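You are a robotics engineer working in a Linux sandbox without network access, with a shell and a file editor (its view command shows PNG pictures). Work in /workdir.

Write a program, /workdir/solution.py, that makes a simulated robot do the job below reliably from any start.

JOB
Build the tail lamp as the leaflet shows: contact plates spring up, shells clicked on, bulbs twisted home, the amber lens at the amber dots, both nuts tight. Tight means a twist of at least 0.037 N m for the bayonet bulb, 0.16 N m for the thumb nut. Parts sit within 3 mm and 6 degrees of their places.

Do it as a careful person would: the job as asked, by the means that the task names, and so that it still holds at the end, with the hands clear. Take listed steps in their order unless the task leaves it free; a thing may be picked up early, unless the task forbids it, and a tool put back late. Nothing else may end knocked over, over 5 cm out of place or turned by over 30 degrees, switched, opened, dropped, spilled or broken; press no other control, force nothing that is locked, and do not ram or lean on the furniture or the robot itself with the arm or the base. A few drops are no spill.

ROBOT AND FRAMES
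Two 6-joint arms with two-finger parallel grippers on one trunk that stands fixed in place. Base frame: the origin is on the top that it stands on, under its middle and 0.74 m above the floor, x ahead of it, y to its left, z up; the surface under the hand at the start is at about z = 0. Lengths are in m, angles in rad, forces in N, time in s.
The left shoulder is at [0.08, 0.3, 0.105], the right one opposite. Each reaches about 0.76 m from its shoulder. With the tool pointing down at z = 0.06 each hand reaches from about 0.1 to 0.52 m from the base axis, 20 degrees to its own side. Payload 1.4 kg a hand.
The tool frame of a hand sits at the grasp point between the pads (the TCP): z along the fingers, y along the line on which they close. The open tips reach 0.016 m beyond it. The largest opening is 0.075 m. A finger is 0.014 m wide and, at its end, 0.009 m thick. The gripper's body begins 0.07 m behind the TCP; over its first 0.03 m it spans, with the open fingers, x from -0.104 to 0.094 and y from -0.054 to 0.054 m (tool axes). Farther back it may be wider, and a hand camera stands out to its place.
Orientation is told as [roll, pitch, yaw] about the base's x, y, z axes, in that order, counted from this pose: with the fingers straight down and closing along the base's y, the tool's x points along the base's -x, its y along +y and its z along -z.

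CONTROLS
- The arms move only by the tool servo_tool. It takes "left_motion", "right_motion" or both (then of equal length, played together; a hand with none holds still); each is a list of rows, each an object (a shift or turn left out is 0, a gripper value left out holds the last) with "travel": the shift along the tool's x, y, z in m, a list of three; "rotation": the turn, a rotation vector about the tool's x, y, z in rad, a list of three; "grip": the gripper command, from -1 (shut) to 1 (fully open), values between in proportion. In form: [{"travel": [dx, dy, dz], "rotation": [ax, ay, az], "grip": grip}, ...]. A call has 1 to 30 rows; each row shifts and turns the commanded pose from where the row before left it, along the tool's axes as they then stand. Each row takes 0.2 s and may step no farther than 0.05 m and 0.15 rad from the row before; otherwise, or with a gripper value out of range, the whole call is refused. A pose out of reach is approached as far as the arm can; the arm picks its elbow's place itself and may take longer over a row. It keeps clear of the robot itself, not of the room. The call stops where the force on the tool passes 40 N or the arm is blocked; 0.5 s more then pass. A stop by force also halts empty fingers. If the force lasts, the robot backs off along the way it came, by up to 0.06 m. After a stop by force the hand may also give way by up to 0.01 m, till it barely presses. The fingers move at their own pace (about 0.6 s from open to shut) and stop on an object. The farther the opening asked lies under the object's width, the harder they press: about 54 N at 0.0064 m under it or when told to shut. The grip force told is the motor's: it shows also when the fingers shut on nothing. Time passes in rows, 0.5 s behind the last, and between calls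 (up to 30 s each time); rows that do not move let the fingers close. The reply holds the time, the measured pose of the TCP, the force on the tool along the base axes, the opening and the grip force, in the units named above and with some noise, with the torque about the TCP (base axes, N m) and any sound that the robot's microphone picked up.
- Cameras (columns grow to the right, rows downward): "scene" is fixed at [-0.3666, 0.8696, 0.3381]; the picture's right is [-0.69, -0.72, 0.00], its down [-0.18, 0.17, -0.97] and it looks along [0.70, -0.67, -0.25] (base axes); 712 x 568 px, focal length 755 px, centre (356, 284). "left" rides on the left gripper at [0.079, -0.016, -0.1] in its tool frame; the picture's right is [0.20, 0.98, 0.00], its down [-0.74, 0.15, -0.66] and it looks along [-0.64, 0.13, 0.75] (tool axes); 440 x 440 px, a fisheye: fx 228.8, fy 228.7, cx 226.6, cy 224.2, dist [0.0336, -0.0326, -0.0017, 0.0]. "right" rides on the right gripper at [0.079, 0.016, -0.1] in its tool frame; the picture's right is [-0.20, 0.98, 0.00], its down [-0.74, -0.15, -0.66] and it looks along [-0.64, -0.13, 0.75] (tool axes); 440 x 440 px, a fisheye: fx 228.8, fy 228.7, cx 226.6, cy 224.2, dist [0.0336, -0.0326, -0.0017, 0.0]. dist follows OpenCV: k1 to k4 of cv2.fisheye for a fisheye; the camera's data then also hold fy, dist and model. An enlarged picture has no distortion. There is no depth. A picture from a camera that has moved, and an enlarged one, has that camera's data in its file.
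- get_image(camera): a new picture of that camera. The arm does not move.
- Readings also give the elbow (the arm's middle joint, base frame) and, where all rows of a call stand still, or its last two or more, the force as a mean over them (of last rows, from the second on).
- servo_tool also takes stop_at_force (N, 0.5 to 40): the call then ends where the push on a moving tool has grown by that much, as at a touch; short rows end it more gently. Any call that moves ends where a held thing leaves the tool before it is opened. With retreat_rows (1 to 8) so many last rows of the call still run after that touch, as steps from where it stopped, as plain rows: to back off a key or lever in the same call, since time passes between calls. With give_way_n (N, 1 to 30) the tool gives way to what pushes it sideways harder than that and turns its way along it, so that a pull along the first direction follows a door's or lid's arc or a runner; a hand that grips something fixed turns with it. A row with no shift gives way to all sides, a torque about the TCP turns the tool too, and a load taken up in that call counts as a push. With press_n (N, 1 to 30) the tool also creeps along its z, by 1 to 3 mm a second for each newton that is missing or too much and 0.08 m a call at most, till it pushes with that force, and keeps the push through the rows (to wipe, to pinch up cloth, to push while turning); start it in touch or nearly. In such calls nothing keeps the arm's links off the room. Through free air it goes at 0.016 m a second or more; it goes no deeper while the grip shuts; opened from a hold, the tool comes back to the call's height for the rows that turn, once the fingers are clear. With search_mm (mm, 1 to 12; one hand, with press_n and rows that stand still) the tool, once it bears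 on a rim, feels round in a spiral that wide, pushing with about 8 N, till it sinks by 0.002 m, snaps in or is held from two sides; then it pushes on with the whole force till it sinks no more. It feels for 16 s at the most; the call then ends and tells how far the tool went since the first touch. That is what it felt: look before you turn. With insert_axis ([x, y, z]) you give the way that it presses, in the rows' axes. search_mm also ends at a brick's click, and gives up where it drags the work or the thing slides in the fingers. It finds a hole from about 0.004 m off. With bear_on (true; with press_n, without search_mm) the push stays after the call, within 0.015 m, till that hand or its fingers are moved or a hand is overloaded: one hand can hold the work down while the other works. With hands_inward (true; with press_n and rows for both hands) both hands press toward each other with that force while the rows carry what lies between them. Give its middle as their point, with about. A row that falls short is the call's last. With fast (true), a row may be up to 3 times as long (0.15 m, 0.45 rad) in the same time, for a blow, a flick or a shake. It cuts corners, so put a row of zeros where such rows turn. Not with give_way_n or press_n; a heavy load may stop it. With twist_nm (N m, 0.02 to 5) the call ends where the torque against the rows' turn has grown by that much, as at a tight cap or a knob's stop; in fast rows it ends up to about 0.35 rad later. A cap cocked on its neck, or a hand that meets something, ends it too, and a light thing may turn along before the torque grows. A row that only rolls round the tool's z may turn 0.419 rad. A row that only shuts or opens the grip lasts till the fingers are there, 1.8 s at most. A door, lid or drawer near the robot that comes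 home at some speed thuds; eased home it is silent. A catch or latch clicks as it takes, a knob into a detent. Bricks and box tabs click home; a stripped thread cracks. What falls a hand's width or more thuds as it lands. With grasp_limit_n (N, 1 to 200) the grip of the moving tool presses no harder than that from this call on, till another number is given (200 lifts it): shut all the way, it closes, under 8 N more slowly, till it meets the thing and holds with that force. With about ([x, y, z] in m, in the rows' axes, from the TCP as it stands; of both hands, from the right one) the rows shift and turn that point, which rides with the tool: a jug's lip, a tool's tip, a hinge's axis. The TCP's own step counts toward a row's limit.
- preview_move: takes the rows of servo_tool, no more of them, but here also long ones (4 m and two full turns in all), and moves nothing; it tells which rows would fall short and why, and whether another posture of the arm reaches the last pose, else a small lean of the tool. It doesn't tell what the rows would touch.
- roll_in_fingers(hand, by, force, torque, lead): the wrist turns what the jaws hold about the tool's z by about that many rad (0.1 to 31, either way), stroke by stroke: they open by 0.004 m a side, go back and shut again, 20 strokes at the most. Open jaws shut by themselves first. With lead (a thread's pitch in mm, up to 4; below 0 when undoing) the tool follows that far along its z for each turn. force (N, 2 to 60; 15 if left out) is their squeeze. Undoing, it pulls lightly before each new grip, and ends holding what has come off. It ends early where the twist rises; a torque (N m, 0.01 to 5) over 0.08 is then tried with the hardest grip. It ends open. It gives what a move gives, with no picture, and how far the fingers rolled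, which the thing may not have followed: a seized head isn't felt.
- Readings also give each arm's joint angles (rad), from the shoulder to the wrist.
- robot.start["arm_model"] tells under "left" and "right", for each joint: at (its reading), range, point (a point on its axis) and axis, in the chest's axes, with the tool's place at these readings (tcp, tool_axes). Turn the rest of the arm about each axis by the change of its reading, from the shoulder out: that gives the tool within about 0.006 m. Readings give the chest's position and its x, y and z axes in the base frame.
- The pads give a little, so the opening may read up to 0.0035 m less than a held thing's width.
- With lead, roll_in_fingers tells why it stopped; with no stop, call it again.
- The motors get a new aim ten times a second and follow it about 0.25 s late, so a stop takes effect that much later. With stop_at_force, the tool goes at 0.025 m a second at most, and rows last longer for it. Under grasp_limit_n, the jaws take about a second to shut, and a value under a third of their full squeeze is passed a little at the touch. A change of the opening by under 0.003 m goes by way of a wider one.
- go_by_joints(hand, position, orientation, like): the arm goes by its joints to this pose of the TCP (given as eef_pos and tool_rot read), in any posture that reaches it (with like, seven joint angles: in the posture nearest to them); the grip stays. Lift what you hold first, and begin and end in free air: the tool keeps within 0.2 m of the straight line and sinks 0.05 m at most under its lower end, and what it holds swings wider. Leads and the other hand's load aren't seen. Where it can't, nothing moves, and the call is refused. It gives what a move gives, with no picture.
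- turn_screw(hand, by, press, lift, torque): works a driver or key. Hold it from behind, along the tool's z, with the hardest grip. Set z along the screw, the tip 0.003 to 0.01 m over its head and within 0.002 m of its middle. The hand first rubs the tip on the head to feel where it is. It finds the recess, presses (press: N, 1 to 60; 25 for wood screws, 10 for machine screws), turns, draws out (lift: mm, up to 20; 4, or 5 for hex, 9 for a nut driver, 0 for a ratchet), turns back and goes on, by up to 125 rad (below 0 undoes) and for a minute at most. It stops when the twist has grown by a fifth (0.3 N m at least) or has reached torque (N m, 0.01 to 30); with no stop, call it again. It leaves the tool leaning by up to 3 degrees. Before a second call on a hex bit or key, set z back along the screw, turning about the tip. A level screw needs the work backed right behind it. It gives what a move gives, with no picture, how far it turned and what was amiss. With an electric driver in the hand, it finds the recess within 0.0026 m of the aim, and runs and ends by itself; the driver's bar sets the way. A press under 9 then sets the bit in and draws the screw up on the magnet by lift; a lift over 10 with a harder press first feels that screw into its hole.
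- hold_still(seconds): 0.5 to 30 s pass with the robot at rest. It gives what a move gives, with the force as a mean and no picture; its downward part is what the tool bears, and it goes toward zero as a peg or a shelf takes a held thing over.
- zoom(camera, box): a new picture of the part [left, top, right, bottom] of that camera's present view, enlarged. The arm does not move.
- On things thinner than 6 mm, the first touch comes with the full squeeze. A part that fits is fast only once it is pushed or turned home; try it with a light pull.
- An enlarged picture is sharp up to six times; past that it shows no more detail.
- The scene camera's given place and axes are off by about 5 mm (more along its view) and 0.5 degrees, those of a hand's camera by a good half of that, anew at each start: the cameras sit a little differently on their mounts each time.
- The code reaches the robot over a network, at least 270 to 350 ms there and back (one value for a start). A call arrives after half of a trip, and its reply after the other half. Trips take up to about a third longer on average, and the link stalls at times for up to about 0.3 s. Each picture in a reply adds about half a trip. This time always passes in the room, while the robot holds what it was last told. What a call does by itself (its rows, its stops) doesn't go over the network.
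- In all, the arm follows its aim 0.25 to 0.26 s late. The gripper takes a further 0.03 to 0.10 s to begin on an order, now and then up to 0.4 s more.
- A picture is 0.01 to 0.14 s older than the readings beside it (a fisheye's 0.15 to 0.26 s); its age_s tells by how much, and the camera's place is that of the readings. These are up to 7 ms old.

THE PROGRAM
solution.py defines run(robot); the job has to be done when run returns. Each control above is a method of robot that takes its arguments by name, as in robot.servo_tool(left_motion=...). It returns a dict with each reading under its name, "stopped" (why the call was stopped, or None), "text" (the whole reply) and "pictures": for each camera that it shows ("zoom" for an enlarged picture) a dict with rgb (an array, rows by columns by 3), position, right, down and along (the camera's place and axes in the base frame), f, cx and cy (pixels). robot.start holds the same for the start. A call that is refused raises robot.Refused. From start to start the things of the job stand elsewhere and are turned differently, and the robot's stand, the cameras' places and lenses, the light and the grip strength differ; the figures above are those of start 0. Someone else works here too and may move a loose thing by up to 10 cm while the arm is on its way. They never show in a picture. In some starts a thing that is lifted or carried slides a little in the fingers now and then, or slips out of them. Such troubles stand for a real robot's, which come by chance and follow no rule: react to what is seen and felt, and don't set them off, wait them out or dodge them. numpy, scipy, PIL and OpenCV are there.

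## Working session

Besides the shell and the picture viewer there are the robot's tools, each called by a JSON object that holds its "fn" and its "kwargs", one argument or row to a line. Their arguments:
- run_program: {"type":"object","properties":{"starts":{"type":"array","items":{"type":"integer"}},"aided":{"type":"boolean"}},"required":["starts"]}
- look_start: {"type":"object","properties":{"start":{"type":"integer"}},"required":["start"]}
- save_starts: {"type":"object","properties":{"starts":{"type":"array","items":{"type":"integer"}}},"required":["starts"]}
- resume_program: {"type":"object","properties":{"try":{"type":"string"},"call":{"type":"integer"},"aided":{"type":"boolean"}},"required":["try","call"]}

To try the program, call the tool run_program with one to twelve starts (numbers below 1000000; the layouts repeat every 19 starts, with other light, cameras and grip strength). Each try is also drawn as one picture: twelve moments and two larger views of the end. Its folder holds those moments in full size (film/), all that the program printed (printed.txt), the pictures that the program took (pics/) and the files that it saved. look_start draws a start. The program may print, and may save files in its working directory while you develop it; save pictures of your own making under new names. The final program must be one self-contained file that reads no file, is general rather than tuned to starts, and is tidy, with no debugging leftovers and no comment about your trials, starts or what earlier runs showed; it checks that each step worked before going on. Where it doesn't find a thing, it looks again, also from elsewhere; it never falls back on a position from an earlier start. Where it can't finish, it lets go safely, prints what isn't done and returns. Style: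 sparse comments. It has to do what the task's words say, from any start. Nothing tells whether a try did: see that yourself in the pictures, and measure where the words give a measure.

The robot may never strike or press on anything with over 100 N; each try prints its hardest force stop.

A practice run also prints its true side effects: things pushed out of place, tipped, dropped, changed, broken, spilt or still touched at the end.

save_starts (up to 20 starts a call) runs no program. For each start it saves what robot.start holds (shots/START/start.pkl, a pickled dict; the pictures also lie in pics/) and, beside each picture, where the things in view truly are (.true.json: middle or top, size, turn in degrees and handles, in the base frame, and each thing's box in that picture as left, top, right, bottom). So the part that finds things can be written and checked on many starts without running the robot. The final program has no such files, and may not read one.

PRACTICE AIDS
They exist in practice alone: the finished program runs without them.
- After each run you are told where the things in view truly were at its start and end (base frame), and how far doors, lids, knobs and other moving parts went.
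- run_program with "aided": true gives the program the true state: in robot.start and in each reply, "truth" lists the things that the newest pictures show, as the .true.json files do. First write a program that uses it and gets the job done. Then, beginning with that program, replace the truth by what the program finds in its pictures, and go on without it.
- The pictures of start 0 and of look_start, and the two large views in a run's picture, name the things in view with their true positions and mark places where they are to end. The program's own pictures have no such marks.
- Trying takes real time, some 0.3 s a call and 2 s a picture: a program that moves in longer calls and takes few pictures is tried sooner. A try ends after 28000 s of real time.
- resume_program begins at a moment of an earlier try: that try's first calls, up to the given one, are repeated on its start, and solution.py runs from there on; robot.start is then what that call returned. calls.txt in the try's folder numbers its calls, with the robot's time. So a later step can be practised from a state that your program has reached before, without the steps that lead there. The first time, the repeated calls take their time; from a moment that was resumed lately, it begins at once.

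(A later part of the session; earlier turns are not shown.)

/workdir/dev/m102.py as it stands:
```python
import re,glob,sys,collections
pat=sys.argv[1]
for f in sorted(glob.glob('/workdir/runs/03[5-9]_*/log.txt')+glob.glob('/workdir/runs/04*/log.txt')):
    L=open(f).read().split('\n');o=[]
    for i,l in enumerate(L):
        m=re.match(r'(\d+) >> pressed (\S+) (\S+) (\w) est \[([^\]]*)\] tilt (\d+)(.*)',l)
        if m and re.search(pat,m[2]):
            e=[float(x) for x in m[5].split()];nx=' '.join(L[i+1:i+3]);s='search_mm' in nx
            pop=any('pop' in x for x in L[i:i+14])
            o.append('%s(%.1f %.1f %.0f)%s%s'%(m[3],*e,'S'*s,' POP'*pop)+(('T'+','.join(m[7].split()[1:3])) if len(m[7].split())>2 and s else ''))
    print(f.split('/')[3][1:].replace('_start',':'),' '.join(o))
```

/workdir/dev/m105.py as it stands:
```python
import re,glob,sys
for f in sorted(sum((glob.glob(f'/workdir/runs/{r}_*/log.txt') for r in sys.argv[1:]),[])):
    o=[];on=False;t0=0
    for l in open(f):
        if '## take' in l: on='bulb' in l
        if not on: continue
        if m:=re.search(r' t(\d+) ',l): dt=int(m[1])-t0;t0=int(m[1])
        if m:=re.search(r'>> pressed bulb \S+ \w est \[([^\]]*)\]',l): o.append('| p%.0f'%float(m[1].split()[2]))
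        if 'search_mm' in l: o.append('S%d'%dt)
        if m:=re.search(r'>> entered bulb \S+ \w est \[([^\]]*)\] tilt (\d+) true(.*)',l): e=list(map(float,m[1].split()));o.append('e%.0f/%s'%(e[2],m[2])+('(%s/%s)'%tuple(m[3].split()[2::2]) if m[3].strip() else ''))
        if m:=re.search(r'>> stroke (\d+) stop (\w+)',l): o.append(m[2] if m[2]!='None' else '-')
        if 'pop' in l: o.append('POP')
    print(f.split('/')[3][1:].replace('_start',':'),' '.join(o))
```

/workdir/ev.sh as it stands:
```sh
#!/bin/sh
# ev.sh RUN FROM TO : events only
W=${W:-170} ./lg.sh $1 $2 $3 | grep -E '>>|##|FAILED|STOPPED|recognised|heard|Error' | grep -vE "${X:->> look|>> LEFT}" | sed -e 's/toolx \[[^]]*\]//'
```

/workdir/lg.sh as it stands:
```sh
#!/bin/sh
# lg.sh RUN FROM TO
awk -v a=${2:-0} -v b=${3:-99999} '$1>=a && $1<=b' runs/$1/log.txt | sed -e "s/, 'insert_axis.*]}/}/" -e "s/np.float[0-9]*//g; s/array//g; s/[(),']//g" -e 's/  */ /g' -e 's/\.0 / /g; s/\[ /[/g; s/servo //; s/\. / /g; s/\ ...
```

```bash
cd /workdir; ls runs | tail -15; cat dev/x40.py; python3 dev/m105.py 039 | head -120
```

```text
038_start113
038_start96
038_start98
039_start100
039_start101
039_start102
039_start103
039_start104
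039_start105
039_start106
039_start107
039_start112
039_start78
039_start96
039_start98
def wring(f,force):
    a=0.2*(1-np.cos(np.arange(1,17)*np.pi/4));h=f.height
    f.arm.trace([f.tool(h,x) for x in a],free=False,**f.arm.pushing(force))
K=[0]
def _enter(f,radius):
    arm=f.arm;f.press();K[0]+=1
    ways=dict(wring=lambda:wring(f,5),plain=lambda:arm.press(8,.012),sway=lambda:arm.press(6,.02,2.5*MM),seek=lambda:arm.seek(8,2))
    for name in (('plain','sway','wring','seek'),('wring','wring','sway','seek'),('sway','sway','wring','seek'))[(K[0]+ST)%3]:
        if f.height<f.fitting.inside: break
        ways[name]();T(f,'way '+name,True)
    T(f,'entered',True)
    return f.height<f.fitting.inside+.5*MM
BulbFitter.enter=_enter
CAP[0]=300
def run(robot):
    cell=begin(robot)
    try:
        while kind:=next((k for k in (SOCKET,LIGHT) if empty_places(cell,k)),None):
            K.append(0)
            if len(K)>40: break
            with contextlib.suppress(Failed): work_on(cell,kind)
            mind_shells(cell)
    except Budget: pass
39:100 | p41 e32/1(36/0) 45 52 7 - | p34 e34/0(36/0) 90 7 - | p37 e37/1(36/0) 105 7 -
39:101 | p45 e34/0(36/0) 105 7 - | p46 e34/0(36/0) 90 0 - | p44 e34/0(36/1) 105 0 -
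39:102 | p45 e37/1(38/0) 97 7 - | p46 e33/1(36/1) 82 22 - | p44 e35/0(36/0) 112 7 -
39:103 | p36 e36/0(36/0) 97 7 - | p47 e36/1(36/1) - 30 8 - | p48 e36/1(36/0) 97 7 -
39:104 | p36 e36/0(36/0) 105 7 - | p36 e36/0(36/0) 90 0 - | p45 e35/1(36/0) 90 0 -
39:105 | p43 e32/0(36/0) 68 22 22 - | p38 e38/1(36/0) 97 7 - | p35 e35/1(36/0) 22 75 15 -
39:106 | p45 e34/0(36/0) 90 0 - | p36 e36/0(36/0) 97 7 - | p44 e35/1(36/0) 97 7 -
39:107 | p45 e34/0(36/0) 112 0 - | p45 e36/1(36/1) 105 0 - | p44 e34/0(36/0) 90 0 -
39:112 | p44 e34/0(36/0) 90 0 - | p44 e33/0(36/1) 75 60 7 - | p41 e33/1(36/1) 68 52 0 -
39:78 | p46 e36/0(36/0) 105 7 - | p47 e35/1(36/0) 90 0 - | p46 e34/0(36/0) 68 30 15 -
39:96 | p45 e34/1(36/0) 105 7 - | p45 e34/0(36/1) 68 45 7 - | p44 e37/1(39/0) 105 15 -
39:98 | p44 e32/1(36/0) 68 37 7 - | p37 e37/0(36/0) 97 7 - | p47 e35/1(36/0) - 30 0 -
```

```bash
cd /workdir; cat src/m_fit.py
```

```text
# ---------------------------------------------------------------- fitting a part into the lamp

class Fitter:
    """Sets the part in a hand into its place at y along the lamp.
    A hand that presses drifts toward its shoulder, so it starts from a little farther out."""
    SEARCHES, DRIFT = (3, 4, 5), 0.3 * MM

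    def __init__(self, move, y):
        self.move, self.arm, self.cell, self.y = move, move.arm, move.arm.cell, y
        self.thing, self.kind, self.fitting = self.arm.held, self.arm.held.kind, self.arm.held.kind.fitting
        self.spin, self.wary = Pose(self.cell.belief.lamp().R.T @ move.goal.R), False
        self.offset = unit(flat(move.goal.p - self.arm.link.base)) * self.DRIFT

    def place(self, height, state=None):
        return self.cell.belief.lamp(state) @ Pose(p=[0, self.y * MM, height])

    def tool(self, height, turn=0.0):
        """The tool's pose with the part's foot at a height over its place, turned clockwise."""
        return self.place(height) @ self.spin @ Pose(rot(-EZ * turn)) @ self.arm.grasp.inv

    @property
    def held(self):
        return self.arm.tool @ self.arm.grasp

    @property
    def height(self):
        return self.held.p[2]

    @property
    def miss(self):
        return flat(self.held.p - self.place(0).p)

    @property
    def clicked(self):
        return self.cell.clicked[self.y]

    def close_view(self, view):
        return self.arm.zoom(self.held(np.vstack(self.thing.model.solids())), 9 * MM)

    def look(self):
        """Measures the lamp and the held part."""
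        view = self.arm.look()
        self.arm.sight_lamp(view)
        if not sight_held(self.arm, self.close_view(view), known=True):
            raise Failed(f"the {self.kind.name} is not to be seen in the hand")

    def check_room(self):
        """A part that has swung in the fingers makes the hand lean otherwise than was planned."""
        room, points, seat = self.cell.room(self.thing), hull(self.arm.opening), self.place(self.fitting.rest) @ self.spin
        tools = seat @ self.move.hold, seat @ self.arm.grasp.inv
        planned, now = (np.minimum(room.gaps(tool(points)), tool(points)[:, 2])[points[:, 2] < 0].min() for tool in tools)
        if now < min(planned - 4 * MM, 0):
            raise Failed(f"the {self.kind.name} has swung in the fingers")

    def approach(self, aside=0.0):
        arm, halts = self.arm, self.fitting.halts
        arm.travel(above(arm, self.tool(halts[0] - 0.01).shifted(-EX * aside), halts[0]))
        self.look()
        if halts[0] > self.fitting.rim + 0.025:
            arm.settle(above(arm, self.tool(halts[0] - 4 * MM), 0), 4 * MM)
        for height in halts[1:]:
            arm.line(self.tool(height), step=3 * MM)
            self.look()

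    def line_up(self, aside=0.0):
        """To just over the rim, straight up first if the part is below it; when wary, till it is seen to be there."""
        arm, over = self.arm, self.tool(self.fitting.rim + 7 * MM)
        risen = Pose(over.R, flat(arm.tool.p) + EZ * over.p[2])
        arm.line(*[risen] * int(arm.tool.p[2] < over.p[2] - 4 * MM), over, step=4 * MM)
        self.look()
        self.check_room()
        for again in range(3 * self.wary, -1, -1):
            arm.settle(self.tool(self.fitting.rim + (2.5 + 1.5 * self.wary) * MM).shifted(self.offset) @ Pose(p=EY * aside))
            if again:
                self.look()
                if norm(self.miss - self.offset) < 0.7 * MM:
                    break
        self.thing.turned = 0.0

    def press(self):
        self.arm.press(self.fitting.push, self.fitting.rim - self.fitting.bears + 4 * MM)

    def enter(self, radius):
        """Presses the part down and feels round if it is stuck; tells whether it is in."""
        self.press()
        if self.height > self.fitting.inside:
            self.arm.seek(8, radius)
            sight_held(self.arm)
            return self.height < self.fitting.inside + 0.5 * MM
        return True

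    def fasten(self):
        return True

    def sits_well(self):
        """Looks at a part that has been let go; only one that is plainly seen amiss is not believed to be in."""
        self.arm.sight_lamp()
        if not sight_thing(self.arm, self.thing, 5 * MM, askew=True):
            return True
        error = self.thing.pose.p - self.place(self.fitting.rest).p
        return norm(error[:2]) < 3.5 * MM and error[2] < 4.5 * MM and angle(self.thing.pose.z, EZ) < 4 * DEG

    def give_up(self):
        raise Failed(f"the {self.kind.name} does not go into its place")

    def run(self, partly_in):
        if not partly_in:
            self.approach()
        for radius in self.SEARCHES:
            if not partly_in:
                self.line_up()
            if self.enter(radius):
                break
            partly_in, self.wary = False, self.kind is not THUMB
        else:
            self.give_up()
        fast = False
        with contextlib.suppress(Failed):
            fast = self.fasten()
        self.thing.pose, self.thing.seat = Pose(self.held.R, self.place(self.height).p), self.y if fast else None
        let_go(self.arm, self.thing)
        if fast and self.sits_well():
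            self.thing.pose = self.place(self.fitting.rest) @ self.spin
        else:
            self.thing.seat, self.thing.sure = None, fast
            self.thing.setbacks += 1


class ShellFitter(Fitter):
    """A shell is on once it has clicked."""
    SEARCHES, DRIFT = (4, 5, 6, 6), 1.0 * MM

    def enter(self, radius):
        self.press()
        if not self.clicked or self.height > self.fitting.inside:
            self.offset = self.offset - np.clip(self.miss, -2 * MM, 2 * MM) / 2
            self.arm.seek(self.fitting.push, radius)
        if not self.clicked and self.height < self.fitting.inside:
            self.arm.press(22)
        return self.clicked

    def sits_well(self):
        return self.clicked

    def give_up(self):
        """A plate that sits askew keeps the shell off, so it is set anew."""
        for thing in self.cell.things:
            if thing.kind is CONTACT and thing.seat == self.y:
                thing.seat, thing.sure = None, False
        self.arm.line(self.arm.tool.shifted(EZ * 0.02), step=4 * MM)
        super().give_up()


class LensFitter(Fitter):
    """A lens that is pushed about would lever the shell off, so it is only swayed a little."""
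    SEARCHES, DRIFT = (2, 2, 3, 3), 0.0

    def enter(self, radius):
        self.press()
        if self.height > self.fitting.inside:
            self.arm.press(2, 8 * MM, radius * MM)
            sight_held(self.arm, known=True)
        return self.height < self.fitting.inside + 0.5 * MM


class BezelFitter(Fitter):
    """The bezel fits closely round the lenses and tips in the fingers where it catches, so it is pressed lightly
    and swayed. Once it is well down it is not lifted again, for it would take the lenses along."""
    SEARCHES, DRIFT = (4, 5, 6, 4, 7), 0.0

    def close_view(self, view):
        return view

    def approach(self, aside=0.09):
        super().approach(aside)

    def ends(self):
        return np.sort(self.held(np.outer(STUDS, EY) * MM)[:, 2])

    def enter(self, radius):
        arm, stalls = self.arm, 0
        for _ in range(10):
            before = self.ends()[1]
            arm.press(self.fitting.push, 6 * MM, radius * MM * (stalls > 0))
            with contextlib.suppress(Failed):
                self.look()
            low, high = self.ends()
            stalls = stalls + 1 if before - high < 5 * MM else 0
            if high < self.fitting.inside or stalls and self.fasten():
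                break
            if (high - low > 0.018 or stalls > 2) and not self.thing.partly_in(self.place(0)):
                return False
            arm.line(arm.tool.shifted(-self.miss), free=False)
        return True

    def fasten(self):
        return self.ends()[1] < STUD.height - 4 * MM

    def give_up(self):
        """A lens that sits askew keeps the bezel off, so the lenses are set anew."""
        for thing in self.cell.things:
            if thing.model is LENS:
                thing.seat = None
        super().give_up()


class TwistFitter(Fitter):
    """Turns a part home once it is in. Its mark is what it goes on, at a height, with the kind of part round that."""
    MARK = None

    def close_view(self, view):
        arm, (mark, height, kind) = self.arm, self.MARK
        view = arm.zoom(np.vstack([self.held(np.vstack(self.thing.model.solids())),
                                   self.place(height)(np.vstack(mark.solids()))]), 5 * MM)
        under = min((thing for thing in self.cell.things if thing.kind is kind and thing.seat is not None),
                    key=lambda thing: abs(thing.seat - self.y), default=None)
        arm.calibrate(arm.unblocked(view, under), mark, lambda state: self.place(height, state), 20)
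        return view

    def turn(self, level, start, end, sink=0.0, **options):
        """Turns the hand about the part, sinking on the way; tells at which angle a twist stopped it, if one did."""
        angles = np.linspace(start, end, int(abs(end - start) / 0.135) + 2)
        tools = [self.tool(height, turn) for height, turn in zip(np.linspace(level, level - sink, len(angles)), angles)]
        if self.arm.trace(tools[1:], **options):
            return angles[np.argmax([np.trace(tool.R @ self.arm.tool.R.T) for tool in tools])]
        return None

    def foot(self, turned):
        """The height to which the part has sunk when it has been turned so far."""
        return max(self.fitting.bears - self.kind.twist.pitch * turned / (2 * np.pi), self.fitting.rest)

    def fasten(self):
        """Turns stroke by stroke till a fresh grip meets the twist at once, then on till the fingers slip."""
        arm, thing, twist, width = self.arm, self.thing, self.kind.twist, self.move.grasp.width
        reach = min(self.move.stroke, twist.least + 50 * DEG)
        extra = np.clip(self.height - self.foot(thing.turned), -2 * MM, 1.5 * MM)
        arm.grasp = arm.tool.inv @ self.place(self.foot(thing.turned) + extra) @ self.spin
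        for stroke in range(int(twist.most / reach) + 4):
            level, push = self.foot(thing.turned), {} if stroke else arm.pushing(self.fitting.push)
            stop = self.turn(level + extra, 0, reach, level - self.foot(thing.turned + reach) + 0.5 * MM,
                             free=False, twist_nm=twist.torque, **push)
            if stop is not None and stop < 30 * DEG and thing.turned > twist.least:
                self.turn(self.height, stop, stop + 15 * DEG, free=False)
                arm.relax()
                return True
            end = reach if stop is None else stop
            thing.turned += end
            if stroke == 0:
                extra = np.clip(self.height - self.foot(thing.turned), -2 * MM, 1.5 * MM)
            arm.grasp = self.move.hold.inv
            self.turn(self.foot(thing.turned) + extra, end, 0, grip=width + 9 * MM)
            arm.grip(0, grasp_limit_n=self.kind.squeeze)
            if not holds(arm, width):
                break
        return False

    def sits_well(self):
        return True


class BulbFitter(TwistFitter):
    MARK = SHELL, SOCKET.fitting.rest, SOCKET

    def fasten(self):
        """Clicks the shell back on if the twist has freed it."""
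        tight = super().fasten()
        for force in (10, 20, 24):
            if not self.clicked:
                self.arm.press(force)
        return tight


class NutFitter(TwistFitter):
    """The nut is first set on the stud's tip beside its hole, which tells how far it is from the camera.
    Then it is set down at spots round the stud's middle till it sinks below the tip."""
    MARK = STUD, 0.0, FRAME
    SEARCHES, DRIFT = (1.4, 2.4), 0.0

    def line_up(self, aside=5 * MM):
        arm = self.arm
        super().line_up(aside)
        self.press()
        sight = arm.belief.camera(arm.hand, arm.q).p - self.held.p
        rise = np.clip(STUD.height - 0.5 * MM - self.height, -2 * MM, 5 * MM)
        arm.grasp = arm.tool.inv @ self.held.shifted(sight * rise / sight[2])

    def enter(self, radius):
        for offset in np.vstack([np.zeros(3), spokes(7)[np.arange(7) * 3 % 7] * radius * MM]):
            if self.height > self.fitting.inside:
                self.arm.settle(self.tool(self.fitting.rim + 2 * MM).shifted(offset))
            self.press()
            if self.height < self.fitting.inside:
                return True
        return False


FITTERS = {SHELL: ShellFitter, BULB: BulbFitter, LENS: LensFitter, BEZEL: BezelFitter, NUT: NutFitter}
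```

```bash
cd /workdir; for d in runs/039_*; do echo "== $d"; grep -hE ">> (pressed bulb|way |entered bulb)|pop" $d/log.txt | cut -c1-150; done | head -200
```

```text
== runs/039_start100
155 >> pressed bulb 66 l est [ 1.6 -0.2 41.2] tilt 0 true 1 -1 42 169.0 5
158 >> way plain bulb 66 l est [-0.4 -0.5 32.5] tilt 1 true 0 0 36 170.0 0
159 >> entered bulb 66 l est [-0.4 -0.5 32.5] tilt 1 true 0 0 36 170.0 0
225 >> pressed bulb 0 l est [-0.7 -0.3 34.4] tilt 0 true 0 0 36 -43.0 0
226 >> entered bulb 0 l est [-0.7 -0.3 34.4] tilt 0 true 0 0 36 -43.0 0
286 >> pressed bulb -66 l est [-0.6 -1.8 37. ] tilt 1 true 0 0 36 -69.0 0
287 >> entered bulb -66 l est [-0.6 -1.8 37. ] tilt 1 true 0 0 36 -69.0 0
== runs/039_start101
154 >> pressed bulb 66 l est [-0.8  0.3 45.4] tilt 0 true 1 -1 45 -94.0 2
157 >> way sway bulb 66 l est [-1.1  0.3 34.2] tilt 0 true 0 0 36 -94.0 0
158 >> entered bulb 66 l est [-1.1  0.3 34.2] tilt 0 true 0 0 36 -94.0 0
195 >> pressed bulb 0 l est [-0.4 -0.3 46.4] tilt 0 true 1 -2 46 143.0 3
198 >> way plain bulb 0 l est [-1.1  0.7 44.4] tilt 0 true 0 0 44 144.0 4
201 >> way sway bulb 0 l est [-0.4  0.9 34.4] tilt 0 true 0 0 36 143.0 0
202 >> entered bulb 0 l est [-0.4  0.9 34.4] tilt 0 true 0 0 36 143.0 0
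240 >> pressed bulb -66 l est [-1.1  0.8 44.1] tilt 0 true 0 -2 46 -45.0 1
243 >> way wring bulb -66 l est [-1.5  0.1 34. ] tilt 0 true 0 0 36 -53.0 1
244 >> entered bulb -66 l est [-1.5  0.1 34. ] tilt 0 true 0 0 36 -53.0 1
== runs/039_start102
160 >> pressed bulb 66 r est [-0.9 -0.2 45.2] tilt 0 true 1 0 46 149.0 0
163 >> way sway bulb 66 r est [-1.5  1.3 37.2] tilt 1 true 0 1 38 149.0 0
164 >> entered bulb 66 r est [-1.5  1.3 37.2] tilt 1 true 0 1 38 149.0 0
202 >> pressed bulb 0 r est [-0.1 -0.7 46.3] tilt 0 true 2 -1 46 30.0 3
205 >> way plain bulb 0 r est [-0.9 -0.1 44. ] tilt 0 true 1 0 45 29.0 4
208 >> way sway bulb 0 r est [-1.8  0.6 42.4] tilt 0 true 0 1 43 28.0 5
211 >> way wring bulb 0 r est [ 0.1 -1.6 33.1] tilt 1 true 0 0 36 17.0 1
212 >> entered bulb 0 r est [ 0.1 -1.6 33.1] tilt 1 true 0 0 36 17.0 1
250 >> pressed bulb -66 r est [-1.2 -0.2 44.5] tilt 0 true 1 -1 46 -55.0 1
253 >> way wring bulb -66 r est [-1.1 -0.7 34.8] tilt 0 true 0 -1 36 -55.0 0
254 >> entered bulb -66 r est [-1.1 -0.7 34.8] tilt 0 true 0 -1 36 -55.0 0
== runs/039_start103
162 >> pressed bulb 66 l est [-0.5  0.6 36.1] tilt 0 true 0 0 36 -55.0 0
163 >> entered bulb 66 l est [-0.5  0.6 36.1] tilt 0 true 0 0 36 -55.0 0
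201 >> pressed bulb 0 r est [-0.   0.1 47.4] tilt 1 true 3 -1 47 -179.0 2
204 >> way wring bulb 0 r est [-1.5  0.8 36.1] tilt 1 true 0 0 36 -180.0 1
205 >> entered bulb 0 r est [-1.5  0.8 36.1] tilt 1 true 0 0 36 -180.0 1
246 >> pressed bulb -66 r est [ 0.7 -0.3 47.9] tilt 1 true 3 0 47 140.0 3
249 >> way sway bulb -66 r est [-1.8 -0.2 44.7] tilt 0 true 0 0 44 140.0 3
252 >> way sway bulb -66 r est [-0.9 -1.2 35.5] tilt 1 true 0 0 36 141.0 0
253 >> entered bulb -66 r est [-0.9 -1.2 35.5] tilt 1 true 0 0 36 141.0 0
== runs/039_start104
160 >> pressed bulb 66 r est [-0.5 -0.3 36.4] tilt 0 true 0 0 36 132.0 0
161 >> entered bulb 66 r est [-0.5 -0.3 36.4] tilt 0 true 0 0 36 132.0 0
200 >> pressed bulb 0 r est [-0.3 -1.7 36. ] tilt 0 true 0 0 36 -14.0 0
201 >> entered bulb 0 r est [-0.3 -1.7 36. ] tilt 0 true 0 0 36 -14.0 0
240 >> pressed bulb -66 r est [-0.5 -0.6 45.2] tilt 0 true 1 0 45 101.0 1
243 >> way plain bulb -66 r est [-1.2 -0.  42.8] tilt 0 true 0 0 43 100.0 3
246 >> way sway bulb -66 r est [-0.5 -0.4 34.8] tilt 1 true 0 0 36 98.0 0
247 >> entered bulb -66 r est [-0.5 -0.4 34.8] tilt 1 true 0 0 36 98.0 0
== runs/039_start105
152 >> pressed bulb 66 l est [-1.7 -0.  43.1] tilt 0 true 1 0 45 6.0 1
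155 >> way plain bulb 66 l est [-2.7 -0.2 31.9] tilt 0 true 0 0 36 5.0 0
156 >> entered bulb 66 l est [-2.7 -0.2 31.9] tilt 0 true 0 0 36 5.0 0
201 >> pressed bulb 0 l est [-1.5 -2.5 38. ] tilt 1 true 0 0 36 93.0 0
202 >> entered bulb 0 l est [-1.5 -2.5 38. ] tilt 1 true 0 0 36 93.0 0
261 >> pressed bulb -66 l est [-1.7  0.1 35.2] tilt 1 true 0 0 36 46.0 0
262 >> entered bulb -66 l est [-1.7  0.1 35.2] tilt 1 true 0 0 36 46.0 0
== runs/039_start106
152 >> pressed bulb 66 r est [ 0.4  0.7 45.3] tilt 0 true 0 0 45 63.0 3
155 >> way plain bulb 66 r est [ 0.7  0.6 34.2] tilt 0 true 0 0 36 62.0 0
156 >> entered bulb 66 r est [ 0.7  0.6 34.2] tilt 0 true 0 0 36 62.0 0
195 >> pressed bulb 0 r est [ 0.7 -0.1 36.3] tilt 0 true 0 0 36 -108.0 0
196 >> entered bulb 0 r est [ 0.7 -0.1 36.3] tilt 0 true 0 0 36 -108.0 0
234 >> pressed bulb -66 r est [ 1.3  0.4 44.4] tilt 0 true 0 0 44 38.0 4
237 >> way sway bulb -66 r est [ 1.6  0.1 34.6] tilt 1 true 0 0 36 37.0 0
238 >> entered bulb -66 r est [ 1.6  0.1 34.6] tilt 1 true 0 0 36 37.0 0
== runs/039_start107
204 >> pressed bulb 66 r est [-0.7  0.1 45.4] tilt 0 true 1 -1 46 103.0 1
207 >> way plain bulb 66 r est [-0.9  1.1 44. ] tilt 1 true 1 0 45 103.0 1
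210 >> way sway bulb 66 r est [-1.9  2.5 41.8] tilt 1 true 0 0 43 101.0 2
213 >> way wring bulb 66 r est [-0.5  1.  33.6] tilt 0 true 0 0 36 90.0 0
214 >> entered bulb 66 r est [-0.5  1.  33.6] tilt 0 true 0 0 36 90.0 0
252 >> pressed bulb 0 r est [-0.8  0.3 44.9] tilt 0 true 0 0 44 -88.0 3
255 >> way wring bulb 0 r est [ 0.6 -1.3 35.5] tilt 1 true 0 0 36 -102.0 1
256 >> entered bulb 0 r est [ 0.6 -1.3 35.5] tilt 1 true 0 0 36 -102.0 1
296 >> pressed bulb -66 r est [-0.8  0.4 44.3] tilt 0 true 1 0 46 23.0 0
299 >> way sway bulb -66 r est [-1.   2.2 41.4] tilt 0 true 1 0 42 23.0 1
302 >> way sway bulb -66 r est [-2.2  1.  33.8] tilt 0 true 0 0 36 23.0 0
303 >> entered bulb -66 r est [-2.2  1.  33.8] tilt 0 true 0 0 36 23.0 0
== runs/039_start112
208 >> pressed bulb 66 l est [-1.8 -0.3 44. ] tilt 0 true 0 0 44 120.0 3
211 >> way sway bulb 66 l est [-0.9  0.4 34.2] tilt 0 true 0 0 36 119.0 0
212 >> entered bulb 66 l est [-0.9  0.4 34.2] tilt 0 true 0 0 36 119.0 0
251 >> pressed bulb 0 l est [-1.3 -0.2 43.9] tilt 0 true 0 0 44 0.0 4
254 >> way plain bulb 0 l est [-2.  -0.3 32.9] tilt 0 true 0 0 36 4.0 1
255 >> entered bulb 0 l est [-2.  -0.3 32.9] tilt 0 true 0 0 36 4.0 1
319 >> pressed bulb -66 l est [-1.7  0.5 41.1] tilt 0 true 0 -1 42 63.0 1
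322 >> way wring bulb -66 l est [-2.1 -0.4 33.4] tilt 1 true 0 0 36 56.0 1
323 >> entered bulb -66 l est [-2.1 -0.4 33.4] tilt 1 true 0 0 36 56.0 1
== runs/039_start78
154 >> pressed bulb 66 r est [-0.2 -0.2 46.2] tilt 0 true 1 -1 45 150.0 3
157 >> way wring bulb 66 r est [-0.6  0.4 36.3] tilt 0 true 0 0 36 148.0 0
158 >> entered bulb 66 r est [-0.6  0.4 36.3] tilt 0 true 0 0 36 148.0 0
194 >> pressed bulb 0 r est [ 0.1  0.1 46.9] tilt 0 true 1 -3 47 166.0 2
197 >> way sway bulb 0 r est [ 0.   1.8 45.5] tilt 1 true 1 0 45 166.0 1
200 >> way sway bulb 0 r est [-0.4  1.6 35.3] tilt 1 true 0 -1 36 165.0 0
201 >> entered bulb 0 r est [-0.4  1.6 35.3] tilt 1 true 0 -1 36 165.0 0
239 >> pressed bulb -66 r est [-0.3 -0.8 45.9] tilt 0 true 0 -2 46 76.0 1
242 >> way plain bulb -66 r est [-0.3  0.3 43.9] tilt 0 true 0 0 45 76.0 3
245 >> way sway bulb -66 r est [-0.6  0.7 34.5] tilt 0 true 0 0 36 75.0 0
246 >> entered bulb -66 r est [-0.6  0.7 34.5] tilt 0 true 0 0 36 75.0 0
== runs/039_start96
153 >> pressed bulb 66 l est [-0.9  0.7 44.9] tilt 0 true 1 -1 46 78.0 2
156 >> way plain bulb 66 l est [-2.   2.3 43.3] tilt 0 true 0 0 44 79.0 3
159 >> way sway bulb 66 l est [-1.6  3.1 33.8] tilt 1 true 0 0 36 79.0 0
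160 >> entered bulb 66 l est [-1.6  3.1 33.8] tilt 1 true 0 0 36 79.0 0
218 >> pressed bulb 0 l est [-1.1 -0.6 45. ] tilt 1 true 1 -2 47 165.0 1
221 >> way wring bulb 0 l est [-1.6  0.5 34.4] tilt 0 true 0 0 36 165.0 1
222 >> entered bulb 0 l est [-1.6  0.5 34.4] tilt 0 true 0 0 36 165.0 1
285 >> pressed bulb -66 l est [-1.8 -0.  44.1] tilt 1 true 0 -1 46 -120.0 1
288 >> way sway bulb -66 l est [-1.6  2.3 36.9] tilt 1 true -1 0 39 -120.0 0
289 >> entered bulb -66 l est [-1.6  2.3 36.9] tilt 1 true -1 0 39 -120.0 0
== runs/039_start98
150 >> pressed bulb 66 l est [-0.8 -0.8 43.9] tilt 0 true 1 -2 46 4.0 1
153 >> way plain bulb 66 l est [-1.1  0.2 42. ] tilt 0 true 1 -1 45 3.0 2
156 >> way sway bulb 66 l est [-1.1  1.4 39.9] tilt 1 true 1 0 42 2.0 3
159 >> way wring bulb 66 l est [-1.  -2.1 31.9] tilt 1 true 1 0 36 -11.0 0
160 >> entered bulb 66 l est [-1.  -2.1 31.9] tilt 1 true 1 0 36 -11.0 0
206 >> pressed bulb 0 l est [-0.3 -1.1 36.7] tilt 0 true 0 0 36 157.0 0
207 >> entered bulb 0 l est [-0.3 -1.1 36.7] tilt 0 true 0 0 36 157.0 0
246 >> pressed bulb -66 r est [ 0.2 -0.9 46.8] tilt 0 true 2 0 47 19.0 2
249 >> way sway bulb -66 r est [-1.4  0.3 44.6] tilt 1 true 0 1 44 18.0 3
252 >> way sway bulb -66 r est [-0.3 -0.2 34.9] tilt 1 true 0 0 36 16.0 0
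253 >> entered bulb -66 r est [-0.3 -0.2 34.9] tilt 1 true 0 0 36 16.0 0
```

```bash
cd /workdir; cat dev/m105.py; python3 dev/m102.py shell | tail -15; python3 dev/m103.py shell | tail -10; for d in runs/039_*; do n=$(basename $d); echo == $n; ./ev.sh $n 0 9999 | grep -E "FAILED|STUCK|pop" | cut -c1-160; done
```

```text
import re,glob,sys
for f in sorted(sum((glob.glob(f'/workdir/runs/{r}_*/log.txt') for r in sys.argv[1:]),[])):
    o=[];on=False;t0=0
    for l in open(f):
        if '## take' in l: on='bulb' in l
        if not on: continue
        if m:=re.search(r' t(\d+) ',l): dt=int(m[1])-t0;t0=int(m[1])
        if m:=re.search(r'>> pressed bulb \S+ \w est \[([^\]]*)\]',l): o.append('| p%.0f'%float(m[1].split()[2]))
        if 'search_mm' in l: o.append('S%d'%dt)
        if m:=re.search(r'>> entered bulb \S+ \w est \[([^\]]*)\] tilt (\d+) true(.*)',l): e=list(map(float,m[1].split()));o.append('e%.0f/%s'%(e[2],m[2])+('(%s/%s)'%tuple(m[3].split()[2::2]) if m[3].strip() else ''))
        if m:=re.search(r'>> stroke (\d+) stop (\w+)',l): o.append(m[2] if m[2]!='None' else '-')
        if 'pop' in l: o.append('POP')
    print(f.split('/')[3][1:].replace('_start',':'),' '.join(o))
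38:113 -66(-0.9 0.3 15) 0(-1.2 0.1 16) 66(-1.2 0.0 15)
38:96 -66(-1.2 -0.5 15) 0(-0.9 -0.2 16) 66(-1.0 0.7 16)
38:98 -66(-0.6 -0.1 16) 0(-1.2 -0.5 16) 66(-1.8 0.5 23)S 66(-3.4 0.4 23)S 66(-2.4 0.0 23)S 66(-2.6 -0.4 23)S 66(-1.1 -1.2 19)S
39:100 -66(0.0 -0.3 23)ST1,1 0(-0.8 -0.4 16) 66(-0.8 -0.5 17)
39:101 -66(-0.7 0.1 16) 0(-0.5 -0.8 16) 66(-0.3 0.1 16)
39:102 -66(-0.7 0.2 16) 0(0.2 -0.3 16) 66(0.5 0.5 16)
39:103 -66(-2.7 -0.8 23)ST0,2 0(-0.9 -0.5 16) 66(-0.4 0.4 16)
39:104 -66(-0.4 -1.1 16) 0(-0.9 1.1 14) 66(-0.7 0.9 15)
39:105 -66(-0.5 -0.5 16) 0(-1.1 -0.8 16) 66(-0.9 -0.3 16)
39:106 -66(-0.7 0.1 16) 0(-0.2 -0.1 16) 66(-0.7 0.0 16)
39:107 -66(-0.4 -0.4 23)ST0,-1 0(-0.9 -0.2 16) 66(-0.9 -0.1 16)
39:112 -66(-1.7 -1.6 16) 0(0.5 -0.0 16) 66(0.4 0.1 16)
39:78 -66(-0.5 0.2 16) 0(-0.4 0.2 16) 66(-0.0 0.1 16)
39:96 -66(0.1 0.1 23)ST1,1 0(-1.3 -0.1 16) 66(-1.5 -0.4 16)
39:98 -66(-0.5 -0.4 17) 0(-0.8 -0.9 16) 66(-1.3 -0.2 16)
40.5 22.9 30 S [6.7, 2.0, 17.6] 35:55 166
42.0 21.9 0 S [-2.4, -2.5, 20.1] 38:98 214
42.4 22.5 37 S [0.5, -2.0, 19.9] 35:55 461
43.1 24.1 0 S [-0.2, 3.2, 19.0] 36:74 192
43.6 22.6 37 S [1.9, 0.1, 21.0] 35:55 421
44.2 22.6 0 S [-4.5, -1.2, 21.6] 38:98 203
44.8 21.1 0 S [-1.2, -0.6, 23.7] 38:98 250
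45.5 21.6 0 S [-4.5, -0.3, 23.9] 38:98 230
45.5 22.1 30 S [-3.8, 2.5, 23.4] 35:55 201
45.7 22.1 30 S [-4.1, 1.9, 23.6] 35:55 213
== 039_start100
== 039_start101
== 039_start102
== 039_start103
== 039_start104
== 039_start105
== 039_start106
== 039_start107
== 039_start112
54 FAILED in take the socket shell is not where it was
== 039_start78
== 039_start96
== 039_start98
```

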